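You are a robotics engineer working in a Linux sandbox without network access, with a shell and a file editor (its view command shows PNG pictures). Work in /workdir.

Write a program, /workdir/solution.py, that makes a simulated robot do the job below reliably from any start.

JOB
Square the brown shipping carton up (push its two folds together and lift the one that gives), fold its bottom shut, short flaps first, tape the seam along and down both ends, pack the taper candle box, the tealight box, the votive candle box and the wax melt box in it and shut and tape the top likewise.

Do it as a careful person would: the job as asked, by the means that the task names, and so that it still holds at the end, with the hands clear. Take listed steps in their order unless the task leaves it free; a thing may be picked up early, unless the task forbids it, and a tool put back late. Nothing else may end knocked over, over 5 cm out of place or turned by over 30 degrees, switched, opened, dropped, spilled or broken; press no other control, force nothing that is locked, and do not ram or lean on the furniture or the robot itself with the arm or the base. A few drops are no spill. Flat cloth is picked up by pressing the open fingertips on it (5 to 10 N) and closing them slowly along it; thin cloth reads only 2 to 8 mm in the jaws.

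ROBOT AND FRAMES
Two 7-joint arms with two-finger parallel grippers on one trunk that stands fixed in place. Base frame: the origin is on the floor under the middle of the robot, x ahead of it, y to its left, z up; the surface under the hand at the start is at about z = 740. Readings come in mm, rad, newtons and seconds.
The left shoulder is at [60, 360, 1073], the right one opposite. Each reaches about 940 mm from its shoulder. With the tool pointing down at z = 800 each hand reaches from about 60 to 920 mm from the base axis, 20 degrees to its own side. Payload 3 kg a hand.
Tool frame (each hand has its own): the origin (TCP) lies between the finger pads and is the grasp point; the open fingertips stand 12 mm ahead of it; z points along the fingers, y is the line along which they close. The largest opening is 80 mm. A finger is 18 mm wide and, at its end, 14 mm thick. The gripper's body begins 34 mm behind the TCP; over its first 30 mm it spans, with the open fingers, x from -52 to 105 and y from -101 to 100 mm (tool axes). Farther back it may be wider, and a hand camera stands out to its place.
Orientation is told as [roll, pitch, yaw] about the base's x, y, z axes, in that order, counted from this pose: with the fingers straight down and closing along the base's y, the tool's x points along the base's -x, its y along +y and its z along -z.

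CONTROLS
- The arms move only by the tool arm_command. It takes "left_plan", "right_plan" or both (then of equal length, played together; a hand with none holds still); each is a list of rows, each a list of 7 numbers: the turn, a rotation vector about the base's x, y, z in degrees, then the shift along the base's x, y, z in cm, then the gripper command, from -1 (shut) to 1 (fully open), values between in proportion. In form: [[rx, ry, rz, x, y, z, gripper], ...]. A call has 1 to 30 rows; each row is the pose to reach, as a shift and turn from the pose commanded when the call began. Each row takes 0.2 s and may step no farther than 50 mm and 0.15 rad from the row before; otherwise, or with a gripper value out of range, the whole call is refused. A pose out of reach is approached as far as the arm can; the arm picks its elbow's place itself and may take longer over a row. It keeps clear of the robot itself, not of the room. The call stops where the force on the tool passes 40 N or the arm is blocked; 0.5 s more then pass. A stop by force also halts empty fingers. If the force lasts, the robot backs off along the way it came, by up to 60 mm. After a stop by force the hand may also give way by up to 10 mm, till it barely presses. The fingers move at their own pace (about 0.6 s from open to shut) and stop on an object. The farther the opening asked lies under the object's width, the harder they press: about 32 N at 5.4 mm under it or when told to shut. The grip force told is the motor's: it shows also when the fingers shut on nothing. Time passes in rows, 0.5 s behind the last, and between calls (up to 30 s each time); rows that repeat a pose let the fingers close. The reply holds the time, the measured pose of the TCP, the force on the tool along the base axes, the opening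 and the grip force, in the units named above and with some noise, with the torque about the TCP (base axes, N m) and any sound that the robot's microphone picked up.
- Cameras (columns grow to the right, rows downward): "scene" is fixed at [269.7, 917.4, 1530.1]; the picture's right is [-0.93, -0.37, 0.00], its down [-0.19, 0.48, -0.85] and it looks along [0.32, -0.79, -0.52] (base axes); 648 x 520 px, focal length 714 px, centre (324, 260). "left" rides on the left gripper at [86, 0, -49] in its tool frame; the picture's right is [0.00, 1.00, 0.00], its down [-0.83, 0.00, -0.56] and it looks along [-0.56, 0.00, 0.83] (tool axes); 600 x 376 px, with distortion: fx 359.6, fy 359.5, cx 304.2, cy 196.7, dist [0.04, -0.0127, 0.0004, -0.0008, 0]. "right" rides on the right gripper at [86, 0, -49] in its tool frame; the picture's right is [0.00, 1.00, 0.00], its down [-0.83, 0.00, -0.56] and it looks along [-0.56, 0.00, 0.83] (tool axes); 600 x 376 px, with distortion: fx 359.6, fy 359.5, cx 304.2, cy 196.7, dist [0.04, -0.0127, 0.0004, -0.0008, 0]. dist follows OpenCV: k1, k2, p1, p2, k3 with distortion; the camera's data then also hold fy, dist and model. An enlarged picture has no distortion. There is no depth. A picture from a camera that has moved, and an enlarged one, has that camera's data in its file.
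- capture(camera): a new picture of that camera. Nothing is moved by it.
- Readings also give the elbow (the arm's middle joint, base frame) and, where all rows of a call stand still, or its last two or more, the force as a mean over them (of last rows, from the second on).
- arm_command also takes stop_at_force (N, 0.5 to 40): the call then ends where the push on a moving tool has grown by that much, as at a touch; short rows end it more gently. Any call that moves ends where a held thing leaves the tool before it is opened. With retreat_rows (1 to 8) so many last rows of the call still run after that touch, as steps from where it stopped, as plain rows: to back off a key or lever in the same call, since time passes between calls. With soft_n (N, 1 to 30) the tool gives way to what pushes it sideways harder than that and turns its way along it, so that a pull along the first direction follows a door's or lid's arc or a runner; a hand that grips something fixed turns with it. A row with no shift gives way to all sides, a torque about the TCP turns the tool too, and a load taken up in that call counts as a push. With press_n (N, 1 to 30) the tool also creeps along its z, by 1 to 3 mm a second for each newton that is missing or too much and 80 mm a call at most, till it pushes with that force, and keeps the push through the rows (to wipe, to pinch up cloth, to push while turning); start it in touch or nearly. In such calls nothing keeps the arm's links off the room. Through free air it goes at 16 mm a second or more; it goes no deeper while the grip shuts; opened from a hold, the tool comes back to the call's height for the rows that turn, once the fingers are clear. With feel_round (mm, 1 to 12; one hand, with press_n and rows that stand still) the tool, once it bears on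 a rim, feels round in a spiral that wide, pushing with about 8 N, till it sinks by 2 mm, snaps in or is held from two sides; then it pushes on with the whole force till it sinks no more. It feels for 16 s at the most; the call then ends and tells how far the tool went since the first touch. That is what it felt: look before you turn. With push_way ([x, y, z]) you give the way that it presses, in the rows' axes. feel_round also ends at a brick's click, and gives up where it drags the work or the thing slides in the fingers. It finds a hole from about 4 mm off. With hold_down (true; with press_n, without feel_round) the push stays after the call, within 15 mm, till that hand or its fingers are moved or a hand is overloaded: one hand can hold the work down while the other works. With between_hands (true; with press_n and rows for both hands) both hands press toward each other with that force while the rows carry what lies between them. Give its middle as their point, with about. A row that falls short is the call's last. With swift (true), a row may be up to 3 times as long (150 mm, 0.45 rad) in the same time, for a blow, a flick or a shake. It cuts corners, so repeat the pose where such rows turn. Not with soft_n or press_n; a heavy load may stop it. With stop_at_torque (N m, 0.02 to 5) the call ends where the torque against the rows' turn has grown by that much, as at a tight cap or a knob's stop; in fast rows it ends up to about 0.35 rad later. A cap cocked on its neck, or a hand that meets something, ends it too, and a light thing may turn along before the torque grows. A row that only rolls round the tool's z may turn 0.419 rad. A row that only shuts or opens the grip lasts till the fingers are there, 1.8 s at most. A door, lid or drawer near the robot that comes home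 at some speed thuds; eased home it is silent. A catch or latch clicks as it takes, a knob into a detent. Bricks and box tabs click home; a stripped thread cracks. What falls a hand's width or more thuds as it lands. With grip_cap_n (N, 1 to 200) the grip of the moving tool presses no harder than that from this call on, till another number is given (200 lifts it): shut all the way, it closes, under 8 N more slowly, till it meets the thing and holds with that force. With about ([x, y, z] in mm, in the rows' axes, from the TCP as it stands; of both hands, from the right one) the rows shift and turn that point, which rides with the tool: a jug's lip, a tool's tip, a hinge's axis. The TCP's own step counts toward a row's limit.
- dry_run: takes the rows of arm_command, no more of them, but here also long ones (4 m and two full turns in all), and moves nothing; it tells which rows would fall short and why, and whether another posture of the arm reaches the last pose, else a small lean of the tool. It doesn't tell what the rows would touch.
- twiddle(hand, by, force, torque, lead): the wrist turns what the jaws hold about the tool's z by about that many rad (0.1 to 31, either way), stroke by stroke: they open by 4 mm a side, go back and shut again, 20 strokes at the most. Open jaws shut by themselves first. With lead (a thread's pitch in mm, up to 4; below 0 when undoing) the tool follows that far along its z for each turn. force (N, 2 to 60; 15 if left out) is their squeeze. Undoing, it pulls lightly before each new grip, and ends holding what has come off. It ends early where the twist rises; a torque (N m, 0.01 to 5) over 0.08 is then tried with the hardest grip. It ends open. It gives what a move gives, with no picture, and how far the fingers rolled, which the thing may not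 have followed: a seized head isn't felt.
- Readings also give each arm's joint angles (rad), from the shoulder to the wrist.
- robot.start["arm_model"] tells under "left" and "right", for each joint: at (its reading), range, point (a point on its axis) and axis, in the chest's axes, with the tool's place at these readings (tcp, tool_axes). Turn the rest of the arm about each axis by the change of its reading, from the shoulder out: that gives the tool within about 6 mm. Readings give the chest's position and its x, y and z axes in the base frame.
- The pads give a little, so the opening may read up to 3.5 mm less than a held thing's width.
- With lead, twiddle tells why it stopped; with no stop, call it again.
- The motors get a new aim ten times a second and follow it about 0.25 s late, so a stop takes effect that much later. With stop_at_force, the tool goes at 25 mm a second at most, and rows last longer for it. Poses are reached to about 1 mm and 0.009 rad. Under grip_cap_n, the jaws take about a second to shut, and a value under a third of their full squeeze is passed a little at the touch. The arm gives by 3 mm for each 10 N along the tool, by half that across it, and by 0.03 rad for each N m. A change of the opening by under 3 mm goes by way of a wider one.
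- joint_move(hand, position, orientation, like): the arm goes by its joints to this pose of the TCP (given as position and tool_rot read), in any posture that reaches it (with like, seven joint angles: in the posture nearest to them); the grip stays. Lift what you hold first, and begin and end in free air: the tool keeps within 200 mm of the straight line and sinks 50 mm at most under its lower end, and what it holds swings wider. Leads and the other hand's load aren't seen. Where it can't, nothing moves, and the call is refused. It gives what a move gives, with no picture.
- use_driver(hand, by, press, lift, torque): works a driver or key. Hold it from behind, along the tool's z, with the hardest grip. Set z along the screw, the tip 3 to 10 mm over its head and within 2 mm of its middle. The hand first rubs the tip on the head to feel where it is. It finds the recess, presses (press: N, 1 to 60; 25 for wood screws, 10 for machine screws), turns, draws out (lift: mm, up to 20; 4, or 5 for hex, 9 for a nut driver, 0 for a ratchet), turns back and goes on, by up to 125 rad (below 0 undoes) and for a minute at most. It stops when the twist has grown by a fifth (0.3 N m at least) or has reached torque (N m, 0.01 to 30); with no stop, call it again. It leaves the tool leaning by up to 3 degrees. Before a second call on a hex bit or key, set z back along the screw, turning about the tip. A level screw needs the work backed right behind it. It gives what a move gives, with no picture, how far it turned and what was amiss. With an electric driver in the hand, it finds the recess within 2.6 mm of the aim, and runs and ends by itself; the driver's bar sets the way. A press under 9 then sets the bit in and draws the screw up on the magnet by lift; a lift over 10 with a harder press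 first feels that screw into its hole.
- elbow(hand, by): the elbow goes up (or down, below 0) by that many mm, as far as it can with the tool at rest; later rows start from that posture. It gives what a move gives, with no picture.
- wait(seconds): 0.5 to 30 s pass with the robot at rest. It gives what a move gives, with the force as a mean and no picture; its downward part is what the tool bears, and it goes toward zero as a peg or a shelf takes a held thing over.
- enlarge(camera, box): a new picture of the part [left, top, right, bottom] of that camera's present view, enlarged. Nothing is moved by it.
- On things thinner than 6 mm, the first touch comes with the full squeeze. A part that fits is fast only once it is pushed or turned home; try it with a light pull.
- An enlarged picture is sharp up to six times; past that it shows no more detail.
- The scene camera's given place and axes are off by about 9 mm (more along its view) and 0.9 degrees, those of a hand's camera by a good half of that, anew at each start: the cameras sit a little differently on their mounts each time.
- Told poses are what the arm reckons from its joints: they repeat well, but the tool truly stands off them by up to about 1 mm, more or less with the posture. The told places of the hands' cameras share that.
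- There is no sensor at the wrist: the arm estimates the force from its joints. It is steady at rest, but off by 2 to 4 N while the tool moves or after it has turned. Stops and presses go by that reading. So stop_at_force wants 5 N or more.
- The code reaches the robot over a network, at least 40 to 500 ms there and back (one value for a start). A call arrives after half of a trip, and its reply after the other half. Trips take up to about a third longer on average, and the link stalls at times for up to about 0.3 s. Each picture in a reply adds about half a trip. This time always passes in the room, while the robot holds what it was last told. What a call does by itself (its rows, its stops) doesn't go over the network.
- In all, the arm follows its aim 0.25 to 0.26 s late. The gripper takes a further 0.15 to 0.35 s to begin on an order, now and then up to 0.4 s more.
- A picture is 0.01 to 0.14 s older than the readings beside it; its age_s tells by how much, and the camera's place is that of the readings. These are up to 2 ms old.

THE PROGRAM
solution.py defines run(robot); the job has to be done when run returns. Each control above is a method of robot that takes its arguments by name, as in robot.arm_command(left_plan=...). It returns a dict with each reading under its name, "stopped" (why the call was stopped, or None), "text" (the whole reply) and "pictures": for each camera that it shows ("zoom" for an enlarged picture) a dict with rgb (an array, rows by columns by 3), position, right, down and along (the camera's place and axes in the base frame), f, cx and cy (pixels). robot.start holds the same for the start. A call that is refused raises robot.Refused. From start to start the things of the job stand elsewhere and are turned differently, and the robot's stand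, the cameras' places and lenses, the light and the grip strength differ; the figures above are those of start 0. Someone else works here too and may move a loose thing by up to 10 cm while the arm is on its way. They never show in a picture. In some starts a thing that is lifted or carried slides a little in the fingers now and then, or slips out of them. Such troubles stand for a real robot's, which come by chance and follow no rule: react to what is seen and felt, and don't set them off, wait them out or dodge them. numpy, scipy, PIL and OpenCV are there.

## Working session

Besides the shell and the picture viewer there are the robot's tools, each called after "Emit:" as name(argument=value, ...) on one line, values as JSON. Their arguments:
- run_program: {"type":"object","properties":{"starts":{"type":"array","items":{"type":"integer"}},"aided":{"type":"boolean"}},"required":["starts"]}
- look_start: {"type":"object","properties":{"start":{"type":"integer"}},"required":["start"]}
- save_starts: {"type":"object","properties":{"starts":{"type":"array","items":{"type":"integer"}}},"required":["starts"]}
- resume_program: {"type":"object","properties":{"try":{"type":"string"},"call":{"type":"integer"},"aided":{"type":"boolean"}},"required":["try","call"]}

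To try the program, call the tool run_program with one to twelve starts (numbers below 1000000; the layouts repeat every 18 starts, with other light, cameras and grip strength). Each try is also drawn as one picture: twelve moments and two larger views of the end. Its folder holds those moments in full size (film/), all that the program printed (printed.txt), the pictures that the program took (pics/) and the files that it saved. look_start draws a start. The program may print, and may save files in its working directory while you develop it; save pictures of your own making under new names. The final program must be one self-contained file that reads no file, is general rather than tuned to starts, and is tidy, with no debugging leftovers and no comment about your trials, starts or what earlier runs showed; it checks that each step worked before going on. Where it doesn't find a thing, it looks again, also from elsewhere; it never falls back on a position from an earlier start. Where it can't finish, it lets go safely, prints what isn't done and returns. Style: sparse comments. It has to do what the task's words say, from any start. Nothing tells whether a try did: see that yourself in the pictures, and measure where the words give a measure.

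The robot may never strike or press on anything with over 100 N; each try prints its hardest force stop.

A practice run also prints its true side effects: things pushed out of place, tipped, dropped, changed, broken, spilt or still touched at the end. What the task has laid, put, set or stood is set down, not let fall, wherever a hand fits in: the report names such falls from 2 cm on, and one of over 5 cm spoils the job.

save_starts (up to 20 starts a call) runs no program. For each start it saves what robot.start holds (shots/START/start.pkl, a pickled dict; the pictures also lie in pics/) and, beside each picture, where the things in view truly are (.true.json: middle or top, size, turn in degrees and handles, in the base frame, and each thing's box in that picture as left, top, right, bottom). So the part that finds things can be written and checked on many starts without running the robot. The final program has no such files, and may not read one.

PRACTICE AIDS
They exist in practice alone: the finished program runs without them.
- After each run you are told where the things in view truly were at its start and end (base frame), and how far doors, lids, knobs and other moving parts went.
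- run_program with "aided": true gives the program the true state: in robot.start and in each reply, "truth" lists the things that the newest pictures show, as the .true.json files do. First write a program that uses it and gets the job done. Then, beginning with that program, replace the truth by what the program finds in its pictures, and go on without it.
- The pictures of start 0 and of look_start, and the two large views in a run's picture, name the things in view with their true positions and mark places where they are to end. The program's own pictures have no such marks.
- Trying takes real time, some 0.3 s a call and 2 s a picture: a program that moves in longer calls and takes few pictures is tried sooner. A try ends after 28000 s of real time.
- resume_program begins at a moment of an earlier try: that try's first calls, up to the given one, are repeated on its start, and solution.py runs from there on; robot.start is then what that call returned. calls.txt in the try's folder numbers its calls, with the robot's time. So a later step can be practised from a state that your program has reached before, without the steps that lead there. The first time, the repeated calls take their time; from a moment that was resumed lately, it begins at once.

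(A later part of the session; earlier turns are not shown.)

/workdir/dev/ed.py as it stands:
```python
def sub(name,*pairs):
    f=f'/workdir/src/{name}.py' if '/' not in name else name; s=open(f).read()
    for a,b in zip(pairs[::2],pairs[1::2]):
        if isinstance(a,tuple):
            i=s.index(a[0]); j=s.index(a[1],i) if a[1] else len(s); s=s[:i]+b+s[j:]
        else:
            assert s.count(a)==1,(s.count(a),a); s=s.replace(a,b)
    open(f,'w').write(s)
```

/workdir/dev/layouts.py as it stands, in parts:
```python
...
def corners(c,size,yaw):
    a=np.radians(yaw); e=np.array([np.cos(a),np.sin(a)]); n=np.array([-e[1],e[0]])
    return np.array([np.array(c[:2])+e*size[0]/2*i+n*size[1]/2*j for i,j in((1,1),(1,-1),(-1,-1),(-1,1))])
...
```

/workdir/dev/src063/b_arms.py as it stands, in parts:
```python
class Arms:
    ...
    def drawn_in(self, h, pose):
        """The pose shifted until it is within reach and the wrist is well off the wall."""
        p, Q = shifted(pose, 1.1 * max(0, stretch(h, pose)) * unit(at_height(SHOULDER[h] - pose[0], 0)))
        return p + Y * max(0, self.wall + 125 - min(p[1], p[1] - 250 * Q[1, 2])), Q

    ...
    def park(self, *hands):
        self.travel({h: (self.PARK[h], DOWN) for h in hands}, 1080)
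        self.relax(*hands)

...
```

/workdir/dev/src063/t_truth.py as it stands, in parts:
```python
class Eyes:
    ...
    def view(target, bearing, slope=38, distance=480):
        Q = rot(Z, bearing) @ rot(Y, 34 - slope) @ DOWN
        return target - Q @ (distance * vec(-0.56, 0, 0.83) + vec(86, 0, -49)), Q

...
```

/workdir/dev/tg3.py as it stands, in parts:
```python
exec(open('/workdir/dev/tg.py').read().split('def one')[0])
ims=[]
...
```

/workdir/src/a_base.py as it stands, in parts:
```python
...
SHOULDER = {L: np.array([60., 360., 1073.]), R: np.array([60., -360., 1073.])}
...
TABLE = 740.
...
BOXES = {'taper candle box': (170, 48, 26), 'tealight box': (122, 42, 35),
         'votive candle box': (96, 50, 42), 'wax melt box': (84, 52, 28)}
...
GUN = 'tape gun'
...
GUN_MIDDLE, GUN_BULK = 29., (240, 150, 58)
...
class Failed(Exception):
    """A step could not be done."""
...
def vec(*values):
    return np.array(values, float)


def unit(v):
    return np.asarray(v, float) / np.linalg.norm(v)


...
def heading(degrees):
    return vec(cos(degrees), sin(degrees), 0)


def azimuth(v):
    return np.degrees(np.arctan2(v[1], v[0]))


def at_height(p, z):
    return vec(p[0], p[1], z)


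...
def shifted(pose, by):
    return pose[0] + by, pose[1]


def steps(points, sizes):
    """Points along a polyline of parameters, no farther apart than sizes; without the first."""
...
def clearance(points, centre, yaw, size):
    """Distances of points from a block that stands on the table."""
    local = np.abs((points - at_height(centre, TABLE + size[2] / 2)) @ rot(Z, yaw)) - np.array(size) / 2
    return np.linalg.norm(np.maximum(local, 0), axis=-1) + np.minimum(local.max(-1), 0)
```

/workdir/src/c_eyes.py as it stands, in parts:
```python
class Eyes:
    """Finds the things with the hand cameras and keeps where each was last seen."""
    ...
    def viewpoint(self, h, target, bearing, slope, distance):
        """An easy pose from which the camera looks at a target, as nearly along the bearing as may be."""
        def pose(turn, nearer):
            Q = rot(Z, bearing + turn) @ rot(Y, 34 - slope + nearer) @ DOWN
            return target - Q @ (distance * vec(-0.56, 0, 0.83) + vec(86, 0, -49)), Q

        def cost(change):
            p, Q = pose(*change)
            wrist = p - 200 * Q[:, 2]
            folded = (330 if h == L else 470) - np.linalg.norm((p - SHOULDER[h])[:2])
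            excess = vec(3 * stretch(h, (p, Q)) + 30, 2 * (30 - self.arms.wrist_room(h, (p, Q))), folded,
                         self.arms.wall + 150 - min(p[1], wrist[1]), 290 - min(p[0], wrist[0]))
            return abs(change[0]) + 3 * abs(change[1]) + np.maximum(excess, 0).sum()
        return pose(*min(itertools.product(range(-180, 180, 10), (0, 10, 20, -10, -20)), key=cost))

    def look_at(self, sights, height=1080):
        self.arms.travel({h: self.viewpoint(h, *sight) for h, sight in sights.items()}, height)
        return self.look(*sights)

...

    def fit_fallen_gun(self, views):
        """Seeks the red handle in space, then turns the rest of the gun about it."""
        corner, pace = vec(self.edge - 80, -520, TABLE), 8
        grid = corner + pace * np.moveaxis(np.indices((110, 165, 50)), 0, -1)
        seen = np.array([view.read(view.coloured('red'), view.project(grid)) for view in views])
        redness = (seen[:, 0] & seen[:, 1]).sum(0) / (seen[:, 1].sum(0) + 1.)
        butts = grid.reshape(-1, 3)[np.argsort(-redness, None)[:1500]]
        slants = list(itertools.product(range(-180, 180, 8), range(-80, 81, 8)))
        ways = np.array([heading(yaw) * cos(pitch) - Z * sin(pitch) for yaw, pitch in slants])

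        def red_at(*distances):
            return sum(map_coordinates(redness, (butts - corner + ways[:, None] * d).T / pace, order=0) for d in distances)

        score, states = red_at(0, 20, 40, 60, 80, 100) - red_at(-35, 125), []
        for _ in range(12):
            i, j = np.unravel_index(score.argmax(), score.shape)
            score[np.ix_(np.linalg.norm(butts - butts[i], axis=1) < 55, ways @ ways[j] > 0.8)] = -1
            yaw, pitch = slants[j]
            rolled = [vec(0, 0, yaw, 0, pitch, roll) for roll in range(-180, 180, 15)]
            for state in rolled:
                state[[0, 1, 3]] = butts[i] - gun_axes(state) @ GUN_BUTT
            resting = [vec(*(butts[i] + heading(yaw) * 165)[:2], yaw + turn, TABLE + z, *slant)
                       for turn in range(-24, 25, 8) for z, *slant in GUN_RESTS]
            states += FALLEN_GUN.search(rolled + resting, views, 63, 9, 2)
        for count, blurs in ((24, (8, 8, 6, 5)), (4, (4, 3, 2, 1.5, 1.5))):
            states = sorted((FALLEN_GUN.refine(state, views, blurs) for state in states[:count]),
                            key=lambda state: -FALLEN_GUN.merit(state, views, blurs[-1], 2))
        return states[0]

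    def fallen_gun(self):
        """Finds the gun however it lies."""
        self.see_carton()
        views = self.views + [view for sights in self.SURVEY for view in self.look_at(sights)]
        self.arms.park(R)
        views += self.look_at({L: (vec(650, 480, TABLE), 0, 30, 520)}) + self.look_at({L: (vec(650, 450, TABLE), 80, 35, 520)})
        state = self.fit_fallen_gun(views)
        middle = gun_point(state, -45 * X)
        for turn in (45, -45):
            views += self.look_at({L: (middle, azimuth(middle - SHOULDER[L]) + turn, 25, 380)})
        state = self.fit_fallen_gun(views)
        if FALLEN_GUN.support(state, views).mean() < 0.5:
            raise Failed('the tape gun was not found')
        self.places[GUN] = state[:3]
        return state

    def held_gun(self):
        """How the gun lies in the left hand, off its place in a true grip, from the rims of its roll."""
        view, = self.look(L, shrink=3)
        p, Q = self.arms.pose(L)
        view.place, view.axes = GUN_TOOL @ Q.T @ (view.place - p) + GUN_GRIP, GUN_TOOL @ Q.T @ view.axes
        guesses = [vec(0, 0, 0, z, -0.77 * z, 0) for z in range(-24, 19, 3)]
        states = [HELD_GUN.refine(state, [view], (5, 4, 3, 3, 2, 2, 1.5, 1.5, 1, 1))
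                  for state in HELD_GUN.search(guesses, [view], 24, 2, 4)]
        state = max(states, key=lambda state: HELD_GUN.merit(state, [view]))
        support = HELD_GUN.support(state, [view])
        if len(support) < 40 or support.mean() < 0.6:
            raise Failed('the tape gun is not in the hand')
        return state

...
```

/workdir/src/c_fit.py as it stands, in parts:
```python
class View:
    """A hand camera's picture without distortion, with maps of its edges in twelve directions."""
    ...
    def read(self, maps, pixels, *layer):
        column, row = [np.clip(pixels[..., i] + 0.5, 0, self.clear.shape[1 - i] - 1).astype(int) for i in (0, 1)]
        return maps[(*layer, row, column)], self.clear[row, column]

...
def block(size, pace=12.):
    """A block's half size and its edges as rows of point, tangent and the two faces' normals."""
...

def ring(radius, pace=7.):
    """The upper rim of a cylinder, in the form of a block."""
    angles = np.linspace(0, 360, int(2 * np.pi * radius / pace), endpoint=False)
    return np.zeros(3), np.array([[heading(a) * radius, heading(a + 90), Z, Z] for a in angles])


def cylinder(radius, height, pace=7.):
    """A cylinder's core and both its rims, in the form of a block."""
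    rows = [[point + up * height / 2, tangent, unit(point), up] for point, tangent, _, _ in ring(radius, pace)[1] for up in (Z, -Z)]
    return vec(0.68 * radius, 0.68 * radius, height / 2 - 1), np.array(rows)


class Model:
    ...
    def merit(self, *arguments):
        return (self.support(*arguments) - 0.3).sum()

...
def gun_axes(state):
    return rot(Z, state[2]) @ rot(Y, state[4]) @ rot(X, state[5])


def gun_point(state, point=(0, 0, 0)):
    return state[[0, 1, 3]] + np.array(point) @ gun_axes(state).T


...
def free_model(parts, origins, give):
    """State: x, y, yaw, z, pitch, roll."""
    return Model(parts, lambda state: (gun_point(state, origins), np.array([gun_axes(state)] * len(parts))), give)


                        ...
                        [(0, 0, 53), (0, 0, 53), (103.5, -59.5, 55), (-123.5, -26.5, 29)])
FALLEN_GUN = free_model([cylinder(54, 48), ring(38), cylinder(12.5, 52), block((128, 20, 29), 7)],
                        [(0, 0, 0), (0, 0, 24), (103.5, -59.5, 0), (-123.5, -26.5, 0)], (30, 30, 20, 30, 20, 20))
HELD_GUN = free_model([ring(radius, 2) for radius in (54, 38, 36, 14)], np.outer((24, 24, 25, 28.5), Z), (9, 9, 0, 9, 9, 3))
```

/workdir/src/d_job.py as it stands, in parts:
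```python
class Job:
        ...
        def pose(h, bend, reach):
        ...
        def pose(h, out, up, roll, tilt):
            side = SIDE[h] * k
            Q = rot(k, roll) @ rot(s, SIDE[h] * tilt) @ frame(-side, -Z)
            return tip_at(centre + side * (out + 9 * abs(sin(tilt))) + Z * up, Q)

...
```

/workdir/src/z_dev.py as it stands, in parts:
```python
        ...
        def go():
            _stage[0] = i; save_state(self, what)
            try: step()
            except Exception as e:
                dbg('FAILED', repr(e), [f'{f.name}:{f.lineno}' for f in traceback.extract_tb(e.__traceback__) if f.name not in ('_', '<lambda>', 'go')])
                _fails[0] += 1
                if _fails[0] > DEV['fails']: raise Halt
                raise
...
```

```bash
cd /workdir; sed -n 400,760p src/d_job.py
```

```text
        self.check_gun()
        roll((-136, -47, 0, 0), (-133, -47, 0, -11), (-133, -8, 0, -11), (-138, -8, 0, 0), pace=2.5)
        roll((-138, 10, 0, 0), (-124, 26, 0, 0), (-112, 24, 0, 0))
        self.check_gun()
        roll((-112, 10, 0, 0), (-90, 10, 0, 0), pace=3)
        arms.go({R: [holder(80, -10, 20, -60, 30), holder(90, -150, 35, -60, 30), holder(-20, -220, 40, -90, 25)]})
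        roll((112, 9, 40, 0), pace=3)
        arms.go({R: holder(-55, -50, 20, -90, 25)})
        arms.go({R: holder(-55, -50, -5.5, -90, 25)}, 5)
        self.check_gun()
        roll((122, 12, 48, 0), (136, 5, 50, 0), (139, -10, 50, 0))
        roll((133, -10, 50, 13), (133, -47, 50, 13), (138, -47, 50, 0), pace=2.5)
        roll((160, -45, 45, 0), (185, 60, 30, 0), pace=8)
        arms.shift({R: Z * 40}, 10)
        arms.park(R)
        self.return_gun()

    def taped(self, rim):
        """Looks whether tape lies along the whole seam and down both end walls."""
        centre, s, _, _ = self.eyes.see_carton()
        k = np.cross(Z, s)
        cover = [self.eyes.tape_cover(self.eyes.views, centre + Z * (rim + 2) + np.outer(np.arange(-110, 111, 5), s), k)]
        self.arms.park(R)
        for side, turn in ((-1, -30), (1, -140)):
            end = centre + side * s * (LONG + BOARD) / 2 + Z * rim
            views = self.eyes.look_at({L: (end - Z * 30, azimuth(s) + turn, 40, 230)}, TABLE + rim + 100)
            cover.append(self.eyes.tape_cover(views, end - np.outer(np.arange(10, 42, 3), Z), k))
        return min(part.mean() for part in cover) > 0.85

    # A gun that has slipped out or was pushed away

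    def fetch_gun(self):
        """Makes the gun lie right side up, near its place or on a spare one."""
        spare = vec(max(530, self.eyes.edge + 120), 460, -100)
        for _ in range(6):
            gun = self.eyes.fallen_gun()
            off = min(np.linalg.norm([*(gun[:2] - p[:2]), 2 * wrap(gun[2] - p[2])]) for p in (self.gun_home, spare))
            if gun_axes(gun)[2, 2] > 0.99 and off < 120 and self.gun_in_reach(gun):
                return
            grips = self.gun_grips(gun)
            if not grips:
                self.slide_gun(gun)
            else:
                (self.tip_gun if on_edge(gun) else self.hang_gun)(gun, grips[0], spare)
        raise Failed('the tape gun could not be laid right')

    def gun_grips(self, gun):
        """The grips that fit: across the roll if the gun stands on edge, else on the butt."""
        axes, rims = gun_axes(gun), FALLEN_GUN.points(gun, slice(None))
        along = unit(np.cross(min(axes.T[1:], key=lambda axis: abs(axis[2])), Z))
        grips = []
        for lean, camera in itertools.product((0, 25, -25, 45, -45), (1, -1)):
            Q = leaning(along, lean, along * camera)
            p = gun_point(gun) - 32 * Q[:, 2] if on_edge(gun) else gun_point(gun, GUN_BUTT)
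            under_hand = (np.abs((rims - p) @ Q - (26, 0, -128)) < (88, 108, 100)).all(1)
            if not under_hand.any() and self.hand_fits(L, (p, Q), 80 if on_edge(gun) else 56, self.blocks(GUN)):
                grips.append((p, Q))
        return grips

    def seize_gun(self, grip, opening):
        arms = self.arms
        arms.opening[L] = opening
        arms.travel({L: shifted(grip, -grip[1][:, 2] * 60)}, 1060)
        arms.go({L: grip}, 5, stop_at_force=12)
        arms.grip(L, 16, opening - 15, 'the tape gun')

    def carton_between(self, a, b, margin):
        """The carton's height if it is in the way from a to b."""
        carton = self.blocks(GUN)[-1]
        return carton[2][2] * (clearance(np.linspace(at_height(a, TABLE), at_height(b, TABLE), 20), *carton).min() < margin)

    def tip_gun(self, gun, grip, place):
        """Carries a gun that stands on edge to a place and tips it onto its right side."""
        arms, hub = self.arms, at_height(gun, TABLE)
        turn = rot(Z, place[2] - gun[2])
        fall = -unit(at_height(turn @ gun_axes(gun)[:, 2], 0))
        pivot = at_height(place, TABLE + 2) - fall * 54
        tips = [rot(np.cross(Z, fall), a) for a in range(0, 43, 3)]
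        arc = [(pivot + tip @ (turn @ (grip[0] - hub) - fall * GUN_MIDDLE), tip @ turn @ grip[1]) for tip in tips]
        self.seize_gun(grip, 80)
        arms.travel({L: arc[0]}, grip[0][2] + 60 + self.carton_between(hub, pivot, 200), 15, 4)
        arms.go({L: arc})
        arms.jaws({L: 80})
        arms.shift({L: -arc[-1][1][:, 2] * 90}, 6)

    def hang_gun(self, gun, grip, place):
        """Hung by its butt in a light grip, the gun swings, and can be laid down on either side."""
        arms, nose = self.arms, heading(place[2])
        length = GUN_ROLLER[0] + 12.5 - GUN_BUTT[0]
        butt = at_height(place, TABLE + 1) + rot(Z, place[2]) @ GUN_BUTT
        Q = leaning(-nose, 25, -nose if grip[1][:, 1] @ gun_axes(gun)[:, 1] > 0 else nose)
        arc = [(butt + nose * (length * (1 - cos(a)) + a) + Z * (length * sin(a) + GUN_MIDDLE * cos(a)), Q) for a in range(90, -1, -3)]
        self.seize_gun(grip, 56)
        arms.jaws({L: arms.width(L) - 3})
        arms.travel({L: arc[0]}, TABLE + length + max(55, 15 + self.carton_between(gun, arc[0][0], 70)), 15, 4)
        arms.go({L: arc}, 12)
        arms.jaws({L: 56})
        arms.shift({L: Z * 70}, 15)

    def slide_gun(self, gun):
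        """Draws the gun by its roll to where it can be gripped."""
        blocks = self.blocks(GUN)

        def good(by):
            return all(self.gun_grips(gun + np.r_[by + off, 0, 0, 0]) for off in (0 * X, 15 * X, -15 * Y))

        for touch in self.touches(L, gun_point(gun) + Z * (54 if on_edge(gun) else GUN_MIDDLE)):
            way = shortest_way(self.slide_room(L, GUN, touch, blocks), good, 25)
            if way:
                return self.draw(L, GUN, touch, way)
        raise OutOfReach('the tape gun is out of reach')

    # Turning over

    def turn_over(self):
        """Takes the carton between both hands by its long walls and rolls it onto its taped bottom."""
        arms = self.arms
        if self.eyes.posture(UPRIGHT, UPENDED) == UPRIGHT:
            return
        centre, s, _, _ = self.eyes.see_carton()
        k = np.cross(Z, s)

        def pose(h, out, up, roll, tilt):
            side = SIDE[h] * k
            Q = rot(k, roll) @ rot(s, SIDE[h] * tilt) @ frame(-side, -Z)
            return tip_at(centre + side * (out + 9 * abs(sin(tilt))) + Z * up, Q)

        def both(*way, sizes=(10, 10, 6, 3)):
            arms.go({h: [pose(h, *a) for a in steps(way, sizes)] for h in (L, R)})

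        wall = (SHORT + BOARD) / 2
        arms.opening.update({L: 80, R: 80})
        arms.travel({h: pose(h, wall + 40, 290, 0, 60) for h in (L, R)}, 1030)
        arms.raise_elbows(L, play=0)
        self.eyes.confirm(L, R)
        both((wall + 40, 290, 0, 60), (wall + 25, 200, 0, 28), (wall + 20, 118, 0, 28), sizes=(20, 20, 6, 5))
        rest = arms.at_rest()
        both((wall + 20, 118, 0, 28), (wall, 118, 0, 28), sizes=5)
        out = wall - arms.press({L: -k, R: k}, 10, 12, 'the carton', rest)
        self.eyes.expect(UPRIGHT, centre, azimuth(s))
        both((out, 118, 0, 28), (out, 240, 0, 0), (out, 240, 180, 0), (out, 120, 180, -20), (out, 84, 180, -20))
        arms.press({L: -Z, R: -Z}, 3, 24)
        arms.shift({L: k * 25, R: -k * 25}, 5)
        with contextlib.suppress(Failed):
            both((wall + 25, 80, 180, -20), (wall + 70, 200, 180, -35), (wall + 90, 270, 180, -48), sizes=(20, 20, 6, 5))
        arms.travel({h: (centre + SIDE[h] * k * 210 + Z * 350, rot(Z, SIDE[h] * 50) @ DOWN) for h in (L, R)}, TABLE + 350)
        self.eyes.see_carton()

    # Packing

    def box_grip(self, name, place, flip, offset):
        lie = place[2] + flip
        return (at_height(place, TABLE + self.eyes.sizes[name][2] - 9) - heading(lie) * offset,
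                rot(Z, lie) @ self.packing_tilt(name))

    def packed_top(self, name):
        under = self.PACKING[name][3]
        return (self.packed_top(under) if under else 2 * BOARD) + self.eyes.sizes[name][2]

    def packing_tilt(self, name):
        """For a low box the hand leans a little, or its wrist would meet a flap."""
        return rot(Y, 7 if self.packed_top(name) < 40 else 0) @ DOWN

    def blocks(self, but, ahead=False):
        """What is in the way of a hand now, or will be once the carton stands."""
        eyes = self.eyes
        blocks = [(place, place[2], eyes.sizes[name]) for name, place in eyes.places.items() if name != but]
        if eyes.rim:
            return blocks + [(eyes.carton, eyes.carton[2], (255, 185, eyes.rim + 4 + FLAP * cos(np.abs(eyes.carton[4:]).min())))]
        if ahead:
            return blocks + [(*self.working_spot(), (275, 215, 196))]
        return blocks + [(eyes.carton[:3] + heading(eyes.carton[2]) * 85, eyes.carton[2], (415, 275, 14))]

    def hand_fits(self, h, pose, opening, blocks, beyond=6):
        """Whether a hand is in reach and clear of the table, the wall and the blocks."""
        if stretch(h, pose) > beyond or self.arms.wrist_room(h, pose) < 15:
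            return False
        fingers = [(x, opening / 2 + y, z) for x in (-9, 9) for y, z in ((0, 12), (14, 12), (21, -8), (27, -28))]
        body = [(x, y, z) for x in (-24, 24) for y in (60, 104) for z in (-30, -95)]
        rest = [(-56, 20, -41), (109, 20, -35), (-60, 30, -200), (60, 30, -200), (0, 65, -200)]
        half = np.array(fingers + body + rest)
        points, arm = pose[0] + np.r_[half, half * (1, -1, 1)] @ pose[1].T, forearm(h, pose)
        return 3 <= min(points[:, 2].min() - TABLE + 2, points[:, 1].min() - self.arms.wall,
                        *[min(clearance(points, *b).min(), clearance(arm, *b).min() - 55) for b in blocks])

    def on_end(self, name):
        return self.eyes.sizes[name][2] == BOXES[name][0]

    def packing_grips(self, name, place, blocks):
        """The grips that fit, the best first."""
        grips = [grip for offset in self.PACKING[name][2]
                 for grip in sorted((self.box_grip(name, place, flip, offset) for flip in (0, 180)),
                                    key=lambda grip: -self.arms.wrist_room(R, grip))]
        return [grip for grip in grips if not self.on_end(name) and self.hand_fits(R, grip, self.eyes.sizes[name][1] + 18, blocks)]

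    @staticmethod
    def touches(h, point):
        """Poses with the fingertips on a point, leaning more and more for reach, then aside to get the arm round the carton."""
        back = unit(at_height(SHOULDER[h] - point, 0))
        left = np.cross(back, Z)
        return [tip_at(point, frame(-Z, left)),
                *[tip_at(point, leaning(back, tilt, -back), x=-9 * bool(tilt)) for tilt in (0, 20, 30, 40)],
                *[tip_at(point, leaning(side, 24, side), x=9) for side in (left * SIDE[h], unit(left * SIDE[h] - back))]]

    def slide_room(self, h, name, touch, blocks):
        """A test of whether a thing and the fingertips on it have room after a shift."""
        x = self.eyes.places[name][0]
        others = self.outlines(name) + [footprint(at_height(*blocks[-1][:2]), blocks[-1][2]),
                                        rectangle(Y * self.arms.wall, 0, (0, 2000), (-99, 0))]

        def room(by):
            return min(least_gap(shape, others) for shape in self.outline(name, by))

        least = min(8, room(0) - 2)
        return lambda by: (x + by[0] > min(x, self.eyes.edge + 60) - 1 and room(by) > least
                           and self.hand_fits(h, shifted(touch, by), 10, blocks))

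    def slide_way(self, name, touch, off):
        """Shifts by which fingertips in that pose can slide a box to a place that it can be packed from."""
        eyes = self.eyes
        place, size, later = eyes.places[name], eyes.sizes[name], self.blocks(name, ahead=True)
        things, free = self.outlines(name), self.slide_room(R, name, touch, self.blocks(name))
        needed = [] if eyes.rim else [rectangle(eyes.carton, eyes.carton[2], (-240, 360), (-45, 45)),
                                      rectangle(vec(eyes.edge, 110), 0, (-99, 320), (-230, 230))]

        def good(by):
            shape = footprint(place + by, size)
            return (least_gap(shape, things) > 20 and least_gap(shape, needed) > 0
                    and all(self.packing_grips(name, place + by + 6 * heading(a), later) for a in range(0, 360, 90)))

        if not self.on_end(name):
            return shortest_way(free, good)
        # Drawn outward from near an edge of its top, a box that stands on end lies down.
        by = heading(place[2]) * np.sign(off) * (size[0] + size[2]) / 2
        return [0 * by, by] if abs(off) > 0.25 and free(0 * by) and free(by) else []

    def slide_plan(self, name):
        place, size = self.eyes.places[name], self.eyes.sizes[name]
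        for touch, off in itertools.product(self.touches(R, at_height(place, TABLE + size[2])), (0, -0.2, 0.2, -0.33, 0.33)):
            touch = shifted(touch, heading(place[2]) * off * size[0])
            way = self.slide_way(name, touch, off)
            if way:
                return touch, way
        return None, []

    def draw(self, h, name, touch, way):
        """Presses the fingertips on a thing and draws it over the table."""
        arms = self.arms
        arms.opening[h] = 10
        arms.travel({h: shifted(touch, Z * 50)}, TABLE + (self.eyes.rim or UPRIGHT) + 127)
        if name in BOXES:
            self.eyes.confirm(h, name=name)
        arms.go({h: shifted(touch, Z * 3)}, 8)
        sunk = arms.press({h: -Z}, 11, 18, f'the {name}') - 3
        self.eyes.places[name] = self.eyes.places[name] + way[-1]
        arms.go({h: [shifted(touch, by - Z * sunk) for by in way]}, 8)
        arms.shift({h: Z * 50}, 15)

    def within_reach(self, name):
        """Finds a box, moves it if need be, and gives the grip for packing it."""
        for _ in range(4):
            place = self.eyes.find(name, R, TABLE + 240)
            grips = self.packing_grips(name, place, self.blocks(name, ahead=True))
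            if grips:
                return grips[0]
            touch, way = self.slide_plan(name)
            if not way:
                raise OutOfReach(f'the {name} is out of reach')
            self.draw(R, name, touch, way)
        raise Failed(f'the {name} could not be brought within reach')

    def gather(self):
        """While the carton is flat, moves the boxes that the arm could not get at later."""
        places = self.eyes.places
        for name in sorted(places.keys() & BOXES, key=lambda name: np.linalg.norm((places[name] - SHOULDER[R])[:2])):
            if not self.packing_grips(name, places[name], self.blocks(name, ahead=True)) and self.slide_plan(name)[1]:
                self.arms.park(L)
                with contextlib.suppress(OutOfReach):
                    self.within_reach(name)

    def check_box(self):
        if self.arms.width(R) < 15:
            self.box_in_hand = None
            raise Failed('the box slipped out')

    def set_down(self, pose, highest):
        """Lowers the box until it bears and lets go; False if it met something too high up."""
        arms = self.arms
        self.check_box()
        arms.move({R: shifted(pose, -Z * 4)}, 5, stop_at_force=7)
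        self.check_box()
        if arms.pose(R)[0][2] > highest:
            return False
        arms.jaws({R: arms.width(R) + 10})
        self.box_in_hand = None
        return True

    def put_back(self):
        self.check_box()
        self.arms.travel({R: shifted(self.box_in_hand, Z * 60)}, TABLE + 260)
        self.set_down(self.box_in_hand, np.inf)
        self.arms.shift({R: Z * 60})

    def lower_in(self, name, centre, s, along, yaw):
        """With a box fallen into the carton, the later ones go wherever they bear below the rim."""
        arms = self.arms
        Q = rot(Z, azimuth(s) + yaw) @ self.packing_tilt(name)
        goal = at_height(centre + s * along + Q[:, 2] * 50, TABLE + (41 if self.jumbled else max(32, self.packed_top(name) - 9)))
        arms.travel({R: (at_height(goal, TABLE + 245), Q)}, TABLE + 260)
        self.eyes.confirm(L)
        done = self.set_down((goal, Q), TABLE + 88 if self.jumbled else goal[2] + 17)
        arms.go({R: (at_height(arms.aim[R][0], TABLE + 245), arms.aim[R][1])}, 20)
        return done

    def pack(self, name):
        arms, eyes = self.arms, self.eyes
        centre, s, _, _ = eyes.see_carton()
        arms.travel({L: eyes.viewpoint(L, centre + Z * 130, -85, 55, 540)}, 1080)
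        if name in eyes.handled and eyes.in_carton(name):
            self.jumbled = True
            return
        grip = self.within_reach(name)
        width = eyes.sizes[name][1]
        arms.opening[R] = width + 18
        arms.travel({R: shifted(grip, Z * 60)}, TABLE + 230)
        eyes.confirm(R, name=name)
        arms.go({R: grip}, 5, stop_at_force=12)
        arms.grip(R, width - 6, width + 6, f'the {name}')
        self.box_in_hand = grip
        eyes.handled.add(name)
        arms.shift({R: Z * 15}, 5)
        stacks = dict.fromkeys(self.PACKING[box][:2] for box in [name, *(BOXES if self.jumbled else [])])
        if not any(self.lower_in(name, centre, s, *stack) for stack in stacks):
            raise Failed('the box met something on its way down')
        if not eyes.in_carton(name):
            raise Failed(f'the {name} is not in the carton')


def run(robot):
    job = Job(robot)
    plan = job.plan()
    for done, (_, step) in enumerate(plan):
        for attempt in range(4):
            try:
                step()
                break
            except (Failed, robot.Refused) as trouble:
                print(f'{plan[done][0].capitalize()}: {trouble}.')
                for _ in range(2):
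                    with contextlib.suppress(Failed, robot.Refused):
                        job.let_go()
                        break
        else:
            print('Not done: ' + '; '.join(what for what, _ in plan[done:]) + '.')
            return
```

```bash
cd /workdir; cp -r src dev/src064; ls runs | tail -20; for s in 30 31 32 35 38 39 40 42; do echo $s: $(ls runs/064_start$s/look_* | sed 's/.*look_//; s/.pkl//' | grep -v -e survey -e held_gun -e confirm -e taped -e in_carton| sed 's/see_carton/C/; s/fallen_gun/G/; s/<listcomp>/S/; s/find/f/' | sort -n | tr '\n' ' '); done; cat dev/pk.py; free -m; df -h /workdir | tail -1; nproc
```

```text
063_start13
063_start15
063_start17
063_start2
063_start5
063_start6
063_start7
063_start9
064_start30
064_start31
064_start32
064_start33
064_start34
064_start35
064_start36
064_start37
064_start38
064_start39
064_start40
064_start42
30: 024_f 048_C 091_C 111_C 136_C 151_C 171_C 184_C 193_f 221_C 227_G 232_G 236_G 241_G 252_G 255_G 258_G 262_G 286_C 291_G 296_G 300_G 305_G 316_G 319_G 322_G 326_G 349_C 355_G 360_G 364_G 369_G 380_G 383_G 386_G 390_G 399_C 407_f 478_C 499_C 536_C 540_f 564_C 569_f 593_C 600_f 632_C 643_C 647_f 670_C 684_C 703_C 715_C 724_f 754_C 759_G 764_G 768_G 773_G 784_G 787_G 790_G 794_G 816_C 821_G 826_G 830_G 835_G 846_G 849_G 852_G 856_G 879_C 884_G 889_G 893_G 898_G 909_G 912_G 915_G 919_G 929_C 938_f 1010_C
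31: 024_f 045_f 049_f 070_f 075_C 120_C 144_C 169_C 183_C 201_C 213_C 221_f 294_C 314_C 320_G 325_G 329_G 334_G 345_G 348_G 362_C 367_G 372_G 376_G 381_G 392_G 395_G 398_G 402_G 415_C 420_G 425_G 429_G 434_G 445_G 448_G 451_G 455_G 483_C 488_G 493_G 497_G 502_G 514_G 517_G 520_G 524_G 548_C 553_G 558_G 563_G 569_G 580_G 583_G
32: 022_f 042_f 047_C 091_C 114_C 141_C 157_C 175_C 189_C 198_f 228_C 233_G 238_G 242_G 247_G 258_G 261_G 264_G 268_G 283_C 288_G 293_G 297_G 302_G 314_G 317_G 320_G 324_G 344_C 349_G 354_G 359_G 364_G 375_G 378_G
35: 022_C 072_C 095_C 121_C 137_C 155_C 167_C 176_f 203_C 208_G 213_G 217_G 222_G 233_G 236_G 239_G 243_G 255_C 264_f 335_C 357_C 392_C 400_f 432_C 442_C 447_f 471_C 477_f 512_C 522_C 529_f 562_C 577_f 581_f 606_C 620_f 627_f 633_f 636_f 639_f 642_f 652_f 666_C 680_f 687_f 693_f 696_f 699_f 702_f 712_f
38: 022_C 069_C 092_C 118_C 135_C 154_C 166_C 175_f 206_C 211_G 216_G 220_G 225_G 236_G 239_G 242_G 246_G 272_C 277_G 282_G 286_G 291_G 302_G 305_G 308_G 312_G 322_C 331_f 402_C 425_C 462_C 468_f 495_C 503_f 528_C 533_f 557_C 563_f 588_C 606_C 624_C 636_C 645_f 674_C 679_G 684_G 688_G 693_G 704_G 707_G 710_G 714_G 739_C 744_G 749_G 753_G 758_G 769_G 772_G 775_G 779_G 808_C 813_G 818_G 822_G 827_G 838_G 841_G 844_G 848_G 858_C 867_f 938_C
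39: 022_f 043_f 048_C 094_C 116_C 141_C 157_C 175_C 187_C 195_f 224_C 229_G 234_G 238_G 243_G 254_G 257_G 260_G 264_G 288_C 293_G 298_G 302_G 307_G 319_G 322_G 325_G 329_G 346_C 351_G 356_G 371_C 377_G 382_G 386_G 392_G 405_G 408_G 411_G 415_G
40: 022_f 042_f 047_C 093_C 116_C 142_C 158_C 176_C 188_C 197_f 226_C 231_G 236_G 240_G 245_G 256_G 259_G 262_G 266_G 291_C 296_G 301_G 305_G 310_G 321_G 324_G 327_G 331_G 341_C 350_f 378_C 383_G 388_G 392_G 398_G 409_G 412_G 415_G 419_G 430_C 439_f 510_C 533_C 564_C 572_f 599_C 604_f 628_C 633_f 658_C 663_f 687_C 705_C 724_C 737_C 746_f 777_C 782_G 787_G 791_G 796_G 807_G 810_G 813_G 817_G 829_C 834_G 839_G 843_G 848_G 860_G 863_G 866_G 870_G 886_C 891_G 896_G 901_G 906_G 917_G 920_G 923_G 927_G 950_C 955_G 960_G 964_G 969_G 981_G 984_G 987_G 991_G 1003_C 1013_f 1084_C
42: 023_C 071_C 094_C 121_C 138_C 157_C 169_C 178_f 209_C 214_G 219_G 223_G 228_G 239_G 242_G 245_G 249_G 265_C 270_G 275_G 279_G 284_G 295_G 298_G 301_G 305_G 319_C 324_G 329_G 333_G 338_G 349_G 352_G 355_G 359_G
import pickle,sys,cv2,numpy as np
def ld(f): return pickle.load(open(f,'rb'))
def grid(ims,cols,scale=1,f='/workdir/v/m.png'):
    h=max(i.shape[0] for i in ims); w=max(i.shape[1] for i in ims)
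    W=np.zeros((h*-(-len(ims)//cols),w*cols,3),np.uint8)
    for j,i in enumerate(ims):
        if i.ndim==2: i=np.dstack([i]*3)
        W[j//cols*h:j//cols*h+i.shape[0],j%cols*w:j%cols*w+i.shape[1]]=i
    if scale!=1: W=cv2.resize(W,None,fx=scale,fy=scale,interpolation=cv2.INTER_AREA if scale<1 else cv2.INTER_CUBIC)
    cv2.imwrite(f,W[:,:,::-1])
if __name__=='__main__':
    grid([p['rgb'] for f in sys.argv[3:] for p in ld(f)['pics'].values()],int(sys.argv[1]),float(sys.argv[2]))
               total        used        free      shared  buff/cache   available
Mem:            3984         372        3027          13         820        3612
Swap:              0           0           0
/dev/vda        252G  6.1G   76G   8% /
2
```

```bash
cd /workdir; cat > /tmp/e1.py <<'EOF'
exec(open('/workdir/dev/ed.py').read())
sub('c_fit',
'''def ring(radius, pace=7.):
    """The upper rim of a cylinder, in the form of a block."""
    angles = np.linspace(0, 360, int(2 * np.pi * radius / pace), endpoint=False)
    return np.zeros(3), np.array([[heading(a) * radius, heading(a + 90), Z, Z] for a in angles])
''',
'''def ring(radius, pace=7., face=Z):
    """One rim of a cylinder, in the form of a block."""
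    angles = np.linspace(0, 360, int(2 * np.pi * radius / pace), endpoint=False)
    return np.zeros(3), np.array([[heading(a) * radius, heading(a + 90), face, face] for a in angles])


def sheet(corners, core, pace=7.):
    """A sheet's core and the outline of its underside, in the form of a block."""
    sides = itertools.pairwise(at_height(corner, 0) for corner in corners + corners[:1])
    return vec(*core) / 2, np.array([[point, unit(b - a), -Z, -Z] for a, b in sides for point in steps([a, b], pace)])
''',
('FALLEN_GUN = ','HELD_GUN ='),
'''FALLEN_GUN = free_model([cylinder(54, 48), ring(38), ring(38, face=-Z), cylinder(12.5, 52), block((128, 20, 29), 7),
                         sheet([(-55, -25), (80, -40), (122, -50), (129, -41), (50, 30), (-55, 30)], (100, 58, 1))],
                        [(0, 0, 0), (0, 0, 24), (0, 0, -24), (103.5, -59.5, 0), (-123.5, -26.5, 0), (-20, -16, -29)],
                        (30, 30, 20, 30, 20, 20))
''')
sub('c_eyes',
'''        return pose(*min(itertools.product(range(-180, 180, 10), (0, 10, 20, -10, -20)), key=cost))
''','''        return self.arms.drawn_in(h, pose(*min(itertools.product(range(-180, 180, 10), (0, 10, 20, -10, -20)), key=cost)))
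''',
('    def fit_fallen_gun','        seen = np.array([view.read'),
'''    def fit_fallen_gun(self, views, spot):
        """Seeks the red handle in the space round a spot, then turns the rest of the gun about it."""
        corner, pace = at_height(spot - 328, TABLE), 8
        grid = corner + pace * np.moveaxis(np.indices((83, 83, 42)), 0, -1)
''',
'''                            key=lambda state: -FALLEN_GUN.merit(state, views, blurs[-1], 2))''',
'''                            key=lambda state: (0.4 - FALLEN_GUN.support(state, views, blurs[-1], 2)).sum())''',
('        views = self.views + [view for sights','    def held_gun'),
'''        self.arms.park(R)
        for spot in self.places[GUN], (700, 100), (650, 450), (450, 250):
            spot = at_height(spot, TABLE + GUN_MIDDLE)
            for _ in range(2):
                target = np.clip(spot, (380, 0, TABLE), (950, 650, 1000))
                sights = [(target, azimuth(target - SHOULDER[L]) + turn, 25, 400) for turn in (45, -45)]
                views = self.views + [self.look_at({L: sight})[0] for sight in sights]
                state = self.fit_fallen_gun(views, spot)
                support = FALLEN_GUN.support(state, views)
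                former, spot = spot, gun_point(state, -45 * X)
                if len(support) < 60 or support.mean() < 0.4 or spot[2] < TABLE + 15:
                    break
                if support.mean() > 0.55 and np.linalg.norm(spot - former) < 120:
                    self.places[GUN] = state[:3]
                    return state
        raise Failed('the tape gun was not found')

''')
EOF
python3 /tmp/e1.py
cat > dev/tg.py <<'EOF'
import sys,pickle,glob,time,types
from multiprocessing import Pool
exec(''.join(open(f'/workdir/src/{n}.py').read() for n in ('a_base','b_arms','c_fit','c_eyes')))
cv2.setNumThreads(1)
np.set_printoptions(precision=0,suppress=True,linewidth=200)
sys.path.insert(0,'/workdir/dev'); from pk import ld,grid
def one(a):
    r,s,*cs=a
    ds=[ld(glob.glob(f'/workdir/runs/{r}_start{s}/look_{c:03d}_*.pkl')[0]) for c in cs]
    e=Eyes(None,None); vars(e).update(ds[0]['eyes'])
    views=[View(p,e.mounts[h],d['widths'][h]) for d in ds for h,p in d['pics'].items() if h!='scene']
    t=[d['truth']['tape gun'] for d in ds if 'tape gun' in d['truth']]
    spot=vec(*t[-1]['centre'])+(70,-50,0) if t else e.places[GUN]
    t0=time.time(); st=e.fit_fallen_gun(views,spot); T=gun_axes(st); sup=FALLEN_GUN.support(st,views)
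    return (s,cs[0],st,f'{sup.mean():.2f}',len(sup),round(time.time()-t0),*((st[[0,1,3]]-T@vec(36.5,9.6,0)-t[-1]['centre'],t[-1]['yaw'],t[-1]['tilt']) if t else ()))
if __name__=='__main__':
    cases=[(30,221,258,262),(30,286,322,326),(30,754,790,794),(30,816,852,856),(31,362,398,402),(31,415,451,455),(31,483,520,524),(32,228,264,268),(32,283,320,324),(35,203,239,243),(38,206,242,246),(38,674,710,714),(38,739,775,779),(39,224,260,264),(39,288,325,329),(39,371,411,415),(40,226,262,266),(40,777,813,817),(40,829,866,870),(40,886,923,927),(42,209,245,249)]
    for r in Pool(2).map(one,[('064',*a) for a in cases]): print(*r)
EOF
time OMP_NUM_THREADS=1 python3 dev/tg.py
```

```text
30 221 [800. 247. 160. 769.  -1.   1.] 0.82 703 5 [-0. -1.  0.] 160.0 0
30 286 [648. 272. 160. 769.   0.   1.] 0.82 750 5 [ 1. -1.  0.] 160.0 0
30 754 [ 794.  248. -172.  769.   -1.    1.] 0.84 646 5 [ 0. -1. -1.] -172.0 0
30 816 [ 669.  298. -172.  770.   -1.   -0.] 0.82 705 5 [ 0. -1.  0.] -172.0 0
31 362 [ 879.  170. -123.  768.   -3.  178.] 0.67 697 5 [-1. -1. -2.] -123.0 176
31 415 [ 879.  170. -123.  768.   -3.  178.] 0.67 695 5 [-1. -2. -1.] -123.0 176
31 483 [ 842.  176. -123.  768.   -3.  178.] 0.68 761 5 [-1. -1. -1.] -123.0 176
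32 228 [ 875.   82. -139.  769.   -3.  178.] 0.75 610 5 [ 0.  0. -1.] -139.0 176
32 283 [ 875.   82. -140.  769.   -4.  179.] 0.73 586 5 [ 0.  1. -0.] -139.0 176
35 203 [746. 190. -86. 768.  -1.  -0.] 0.80 749 5 [-1. -2. -2.] -86.0 0
38 206 [762. 192. -75. 769.   0.   0.] 0.82 740 6 [-0.  1.  0.] -75.0 0
38 674 [764.  19. 149. 769.  -4. 178.] 0.68 582 5 [-0.  1. -1.] 149.0 176
38 739 [642. 190. 148. 769.  -3. 178.] 0.75 803 6 [-0.  0. -1.] 148.0 176
39 224 [ 827.  255. -120.  768.   -3.  178.] 0.68 739 6 [ 2. -1. -1.] -120.0 176
39 288 [ 739.  257. -120.  768.   -3.  179.] 0.67 794 6 [ 1. -1. -1.] -120.0 176
39 371 [ 739.  257. -120.  768.   -3.  179.] 0.68 781 6 [ 2. -1. -1.] -120.0 176
40 226 [ 704.  368. -134.  770.   -3.  178.] 0.74 683 6 [-1. -0.  0.] -134.0 176
40 777 [693. 299. -25. 771.  -3. 178.] 0.75 764 6 [-1.  0.  1.] -25.0 176
40 829 [693. 299. -25. 770.  -3. 178.] 0.75 756 6 [-0.  0.  1.] -25.0 176
40 886 [693. 299. -25. 770.  -3. 178.] 0.74 742 6 [-0.  1.  1.] -25.0 176
42 209 [826.  -4. 108. 768.  -0.   1.] 0.77 517 6 [ 0. -1. -1.] 108.0 0
real	1m23.928s
user	2m21.138s
sys	0m2.041s
```

```bash
cd /workdir; cat > /tmp/tg2.py <<'EOF'
src=open('/workdir/dev/tg.py').read()
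exec(src[:src.index("if __name__")])
if __name__=='__main__':
    cases=[]
    for s,lo,hi in ((13,211,249),(15,183,221),(17,189,229),(9,661,698),(6,720,758),(5,211,228),(7,210,228),(2,230,249),(2,796,807)):
        cs=sorted(int(f.split('look_')[1].split('_')[0]) for f in glob.glob(f'/workdir/runs/063_start{s}/look_*.pkl'))
        cases.append(('063',s,*[c for c in cs if lo<=c<=hi][:5]))
    for r in Pool(2).map(one,cases): print(*r)
EOF
time OMP_NUM_THREADS=1 python3 /tmp/tg2.py; ./c 064 2>/dev/null | grep -A400 -m1 'start40' | sed -n 1,140p | grep -n -e FAILED -e hang -e DROP -e '!!' | cut -c1-220 | head -20
```

```text
13 226 [ 678. -387. -125.  769.  -22.  -55.] 0.56 317 8 [-230. -315.   -5.] 124.0 176
15 198 [ 601.  396. -118.  799.   -7.   90.] 0.76 940 8 [-0.  1. -1.] -117.0 90
17 206 [611. 122.   3. 792. -21. -90.] 0.79 812 10 [ 0.  0. -1.] 3.0 90
9 675 [671. -61.  94. 793. -21. -90.] 0.65 419 8 [-1.  1. -0.] 93.0 90
6 735 [694.  66.  11. 798.  24. -40.] 0.48 797 8 [ 1. -1.  8.] 8.0 37
5 225 [1010.  118.   23.  718.   29. -174.] 0.41 421 4 [116.   5. -33.] 148.0 0
7 225 [ 785.  249. -128.  768.   -0.    0.] 0.83 459 4 [ 0. -1. -1.] -128.0 0
2 246 [677. 253. -94. 768.  -0.  -0.] 0.83 551 4 [ 1.  2. -1.] -94.0 0
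2 804 [853. 144.  78. 769.  -0.   0.] 0.86 356 4 [ 1.  2. -0.] 77.0 0
8:209 DROP at [726.5 241.4 1107.3] 23.6
9:210 !! heard: thud
10:211 FAILED Failed('dev drop') ['shut:1150', 'tape:1322']
14:266 == hang_gun t 622
17:361 !! stopped in row 8 (left hand): the held thing left the tool; the commanded pose is now the measured one
18:361 FAILED Failed('stopped in row 8 (left hand): the held thing left the tool; the commanded pose is now the measured one') ['shut:1150', 'tape:1322']
22:486 !! heard: snap
35:759 DROP at [717 133.1 1113.4] 26.2
36:760 !! heard: thud
37:761 FAILED Failed('dev drop') ['shut:1150', 'tape:1322']
41:817 FAILED Failed('the tape gun was not found') ['shut:1150', 'tape:1302', 'fetch_gun:1370', 'fallen_gun:829']
45:870 FAILED Failed('the tape gun was not found') ['shut:1150', 'tape:1302', 'fetch_gun:1370', 'fallen_gun:829']
49:927 == hang_gun t 2319
52:1060 !! heard: snap
62:191 DROP at [687.3 178.9 1165.6] 24.8
63:192 !! heard: thud
64:193 FAILED Failed('dev drop') ['shut:1150', 'tape:1322']
68:249 FAILED OutOfReach('the tape gun is out of reach') ['shut:1150', 'tape:1302', 'fetch_gun:1376', 'slide_gun:1445']
72:305 FAILED OutOfReach('the tape gun is out of reach') ['shut:1150', 'tape:1302', 'fetch_gun:1376', 'slide_gun:1445']
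76:359 FAILED OutOfReach('the tape gun is out of reach') ['shut:1150', 'tape:1302', 'fetch_gun:1376', 'slide_gun:1445']
real	0m39.961s
user	1m13.218s
sys	0m1.131s
```

```bash
cd /workdir; for s in 40 31 39 32 42; do echo "== $s"; grep -e FAILED -e hang_gun -e '== draw' -e DROP -e 'stopped' runs/064_start$s/dbg.txt | cut -c1-230; done
```

```text
== 40
22 == draw t 64
209 DROP at [ 726.5  241.4 1107.3] 23.6
211 FAILED Failed('dev drop') ['shut:1150', 'tape:1322']
266 == hang_gun t 622
361 !! stopped in row 8 (left hand): the held thing left the tool; the commanded pose is now the measured one
361 FAILED Failed('stopped in row 8 (left hand): the held thing left the tool; the commanded pose is now the measured one') ['shut:1150', 'tape:1322']
759 DROP at [ 717.   133.1 1113.4] 26.2
761 FAILED Failed('dev drop') ['shut:1150', 'tape:1322']
817 FAILED Failed('the tape gun was not found') ['shut:1150', 'tape:1302', 'fetch_gun:1370', 'fallen_gun:829']
870 FAILED Failed('the tape gun was not found') ['shut:1150', 'tape:1302', 'fetch_gun:1370', 'fallen_gun:829']
927 == hang_gun t 2319
== 31
24 == draw t 58
49 == draw t 102
276 !! heard: thud stopped in row 5 (left hand): the held thing left the tool; the commanded pose is now the measured one
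276 DROP at [ 811.7  226.4 1088. ] 21.1
278 FAILED Failed('dev drop') ['shut:1150', 'tape:1350', 'return_gun:1281']
349 !! stopped in row 18 (right hand): the force on the tool passed its limit at 40 N (the readings are from after the stop) (hand on the other arm); the com
349 FAILED Failed('stopped in row 18 (right hand): the force on the tool passed its limit at 40 N (the readings are from after the stop) (hand on the other arm); the commanded pose is now the measured one') ['put_gun_back:1294', '
402 FAILED Failed('the tape gun was not found') ['put_gun_back:1294', 'fetch_gun:1370', 'fallen_gun:829']
455 == draw t 1035
464 !! stopped in row 10 (left hand): the force on the tool passed its limit at 40 N (the readings are from after the stop); the commanded pose is now the me
464 FAILED Failed('stopped in row 10 (left hand): the force on the tool passed its limit at 40 N (the readings are from after the stop); the commanded pose is now the measured one') ['put_gun_back:1294', 'fetch_gun:1376', 'slide_g
524 == draw t 1190
584 !! stopped in row 19 (left hand): the force on the tool passed its limit at 60 N (the readings are from after the stop) (hand on the other arm); the comm
584 FAILED Failed('stopped in row 19 (left hand): the force on the tool passed its limit at 60 N (the readings are from after the stop) (hand on the other arm); the commanded pose is now the measured one') ['put_gun_back:1294', 'f
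== 39
22 == draw t 60
207 !! heard: thud stopped in row 5 (left hand): the held thing left the tool; the commanded pose is now the measured one
207 DROP at [ 745.5  281.6 1098.3] 18.7
209 FAILED Failed('dev drop') ['shut:1150', 'tape:1322']
264 == draw t 522
329 FAILED Failed('the tape gun was not found') ['shut:1150', 'tape:1302', 'fetch_gun:1370', 'fallen_gun:829']
357 !! the right forearm leant on something, up to 16 N stopped in row 12 (right hand): the arm was blocked (forearm on something outside); the commanded pose is now the measured one
357 FAILED Failed('stopped in row 12 (right hand): the arm was blocked (forearm on something outside); the commanded pose is now the measured one') ['shut:1150', 'tape:1302', 'fetch_gun:1370', 'fallen_gun:820', 'look_at:714', 'tra
415 FAILED Failed('the tape gun was not found') ['shut:1150', 'tape:1302', 'fetch_gun:1370', 'fallen_gun:829']
== 32
22 == draw t 58
210 DROP at [ 772.1  244.7 1093.9] 28.0
212 FAILED Failed('dev drop') ['shut:1150', 'tape:1322']
268 FAILED OutOfReach('the tape gun is out of reach') ['shut:1150', 'tape:1302', 'fetch_gun:1376', 'slide_gun:1445']
324 FAILED OutOfReach('the tape gun is out of reach') ['shut:1150', 'tape:1302', 'fetch_gun:1376', 'slide_gun:1445']
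381 FAILED Failed('an arm could not reach') ['shut:1150', 'tape:1302', 'fetch_gun:1370', 'fallen_gun:826', 'look_at:714', 'travel:312']
== 42
191 DROP at [ 687.3  178.9 1165.6] 24.8
193 FAILED Failed('dev drop') ['shut:1150', 'tape:1322']
249 FAILED OutOfReach('the tape gun is out of reach') ['shut:1150', 'tape:1302', 'fetch_gun:1376', 'slide_gun:1445']
305 FAILED OutOfReach('the tape gun is out of reach') ['shut:1150', 'tape:1302', 'fetch_gun:1376', 'slide_gun:1445']
359 FAILED OutOfReach('the tape gun is out of reach') ['shut:1150', 'tape:1302', 'fetch_gun:1376', 'slide_gun:1445']
```

```bash
cd /workdir; cat > /tmp/e2.py <<'EOF'
exec(open('/workdir/dev/ed.py').read())
sub('c_eyes','''        butts = grid.reshape''','''        for name in self.places.keys() & BOXES:
            redness *= clearance(grid, self.places[name], self.places[name][2], self.sizes[name]) > 15
        butts = grid.reshape''','support.mean() < 0.4 or spot','support.mean() < 0.35 or spot','support.mean() > 0.55 and np','support.mean() > 0.47 and np')
sub('d_job','''        self.eyes.places[name] = self.eyes.places[name] + way[-1]
        arms.go({h: [shifted(touch, by - Z * sunk) for by in way]}, 8)
''','''        arms.go({h: [shifted(touch, by - Z * sunk) for by in way]}, 8)
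        self.eyes.places[name] = self.eyes.places[name] + way[-1]
''')
EOF
python3 /tmp/e2.py
python3 - <<'EOF'
import glob,re,ast
for f in sorted(glob.glob('/workdir/runs/06[1-4]_start*/log.txt')):
    out=[]
    for l in open(f):
        n,h,rest=l.split(' ',2)
        if h!='r': continue
        v=[ast.literal_eval(x) for x in re.findall(r'\[[^\]]*\]',rest)]
        if v[4][1]<-425: out.append((int(n),int(v[4][1])))
    print(f.split('/')[-2],out[:12])
EOF
grep -n -B3 -A3 '40 N' runs/064_start30/dbg.txt | cut -c1-200; ./lg 064 30 26 36 r
```

```text
061_start0 []
061_start1 [(404, -437), (405, -437), (467, -436), (468, -436), (470, -455), (471, -454), (472, -451)]
061_start11 []
061_start12 []
062_start20 []
062_start21 []
062_start23 []
062_start24 []
062_start25 []
062_start26 []
062_start27 []
062_start28 []
063_start13 []
063_start15 []
063_start17 []
063_start2 []
063_start5 []
063_start6 []
063_start7 []
063_start9 []
064_start30 []
064_start31 [(560, -475), (561, -475), (564, -476)]
064_start32 []
064_start33 []
064_start34 [(365, -426), (366, -426), (369, -427), (981, -427)]
064_start35 []
064_start36 []
064_start37 []
064_start38 []
064_start39 [(357, -432), (383, -432), (384, -432), (387, -432)]
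064_start40 []
064_start42 []
5-24 found taper candle box [ 592.   -28.6 -154.1] [1.  1.4] -0.1
6-24 == draw t 60
7-34 press 11 8.8
8:35 !! stopped in row 15 (right hand): the force on the tool passed its limit at 40 N (the readings are from after the stop); the commanded pose is now the m
9:35 FAILED Failed('stopped in row 15 (right hand): the force on the tool passed its limit at 40 N (the readings are from after the stop); the commanded pose is now the measured one') ['gather:1613', 
10-40 == bringing the boxes within reach t 90
11-40 == squaring the carton t 90
12-48 C [510. 183.  89.   2.   0.   0.   0.   0.] 0.86 err [-0.   1.2  0.3  0. ]
26 r [592 -29 828] [0 0 -1.01] [-0.2 1.6 -0.1] [0.66 0.58 -0.11 1.92 0.1 0.64 1.5] [256 -218 1292] 9.9
28 r [592 -29 781] [0 0 -1.01] [1.5 0.4 -0.6] [0.66 0.68 -0.1 1.9 0.12 0.57 1.5] [273 -206 1267] 9.9
29 r [591 -29 781] [0 0 -1.01] [1.2 0.6 -0.7] [0.66 0.68 -0.1 1.9 0.12 0.57 1.5] [273 -206 1267] 9.9
30 r [591 -28 779] [0 0 -1.01] [0.5 1.2 0.2] [0.65 0.69 -0.1 1.9 0.12 0.56 1.5] [274 -206 1266] 9.9
31 r [592 -28 778] [0 0 -1.01] [-3.4 1.7 6.4] [0.65 0.69 -0.1 1.89 0.12 0.56 1.5] [274 -206 1265] 10.5
35 r [634 -89 779] [0 0 -1.01] [-0.3 0.3 0] [0.55 0.7 -0.1 1.86 0.12 0.58 1.37] [293 -229 1260] 9.9
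36 r [635 -89 1019] [0 0 -1.01] [-0.7 -0.3 -2.2] [0.57 0.31 -0.15 1.79 0.05 1.04 1.42] [213 -276 1349] 9.9
```

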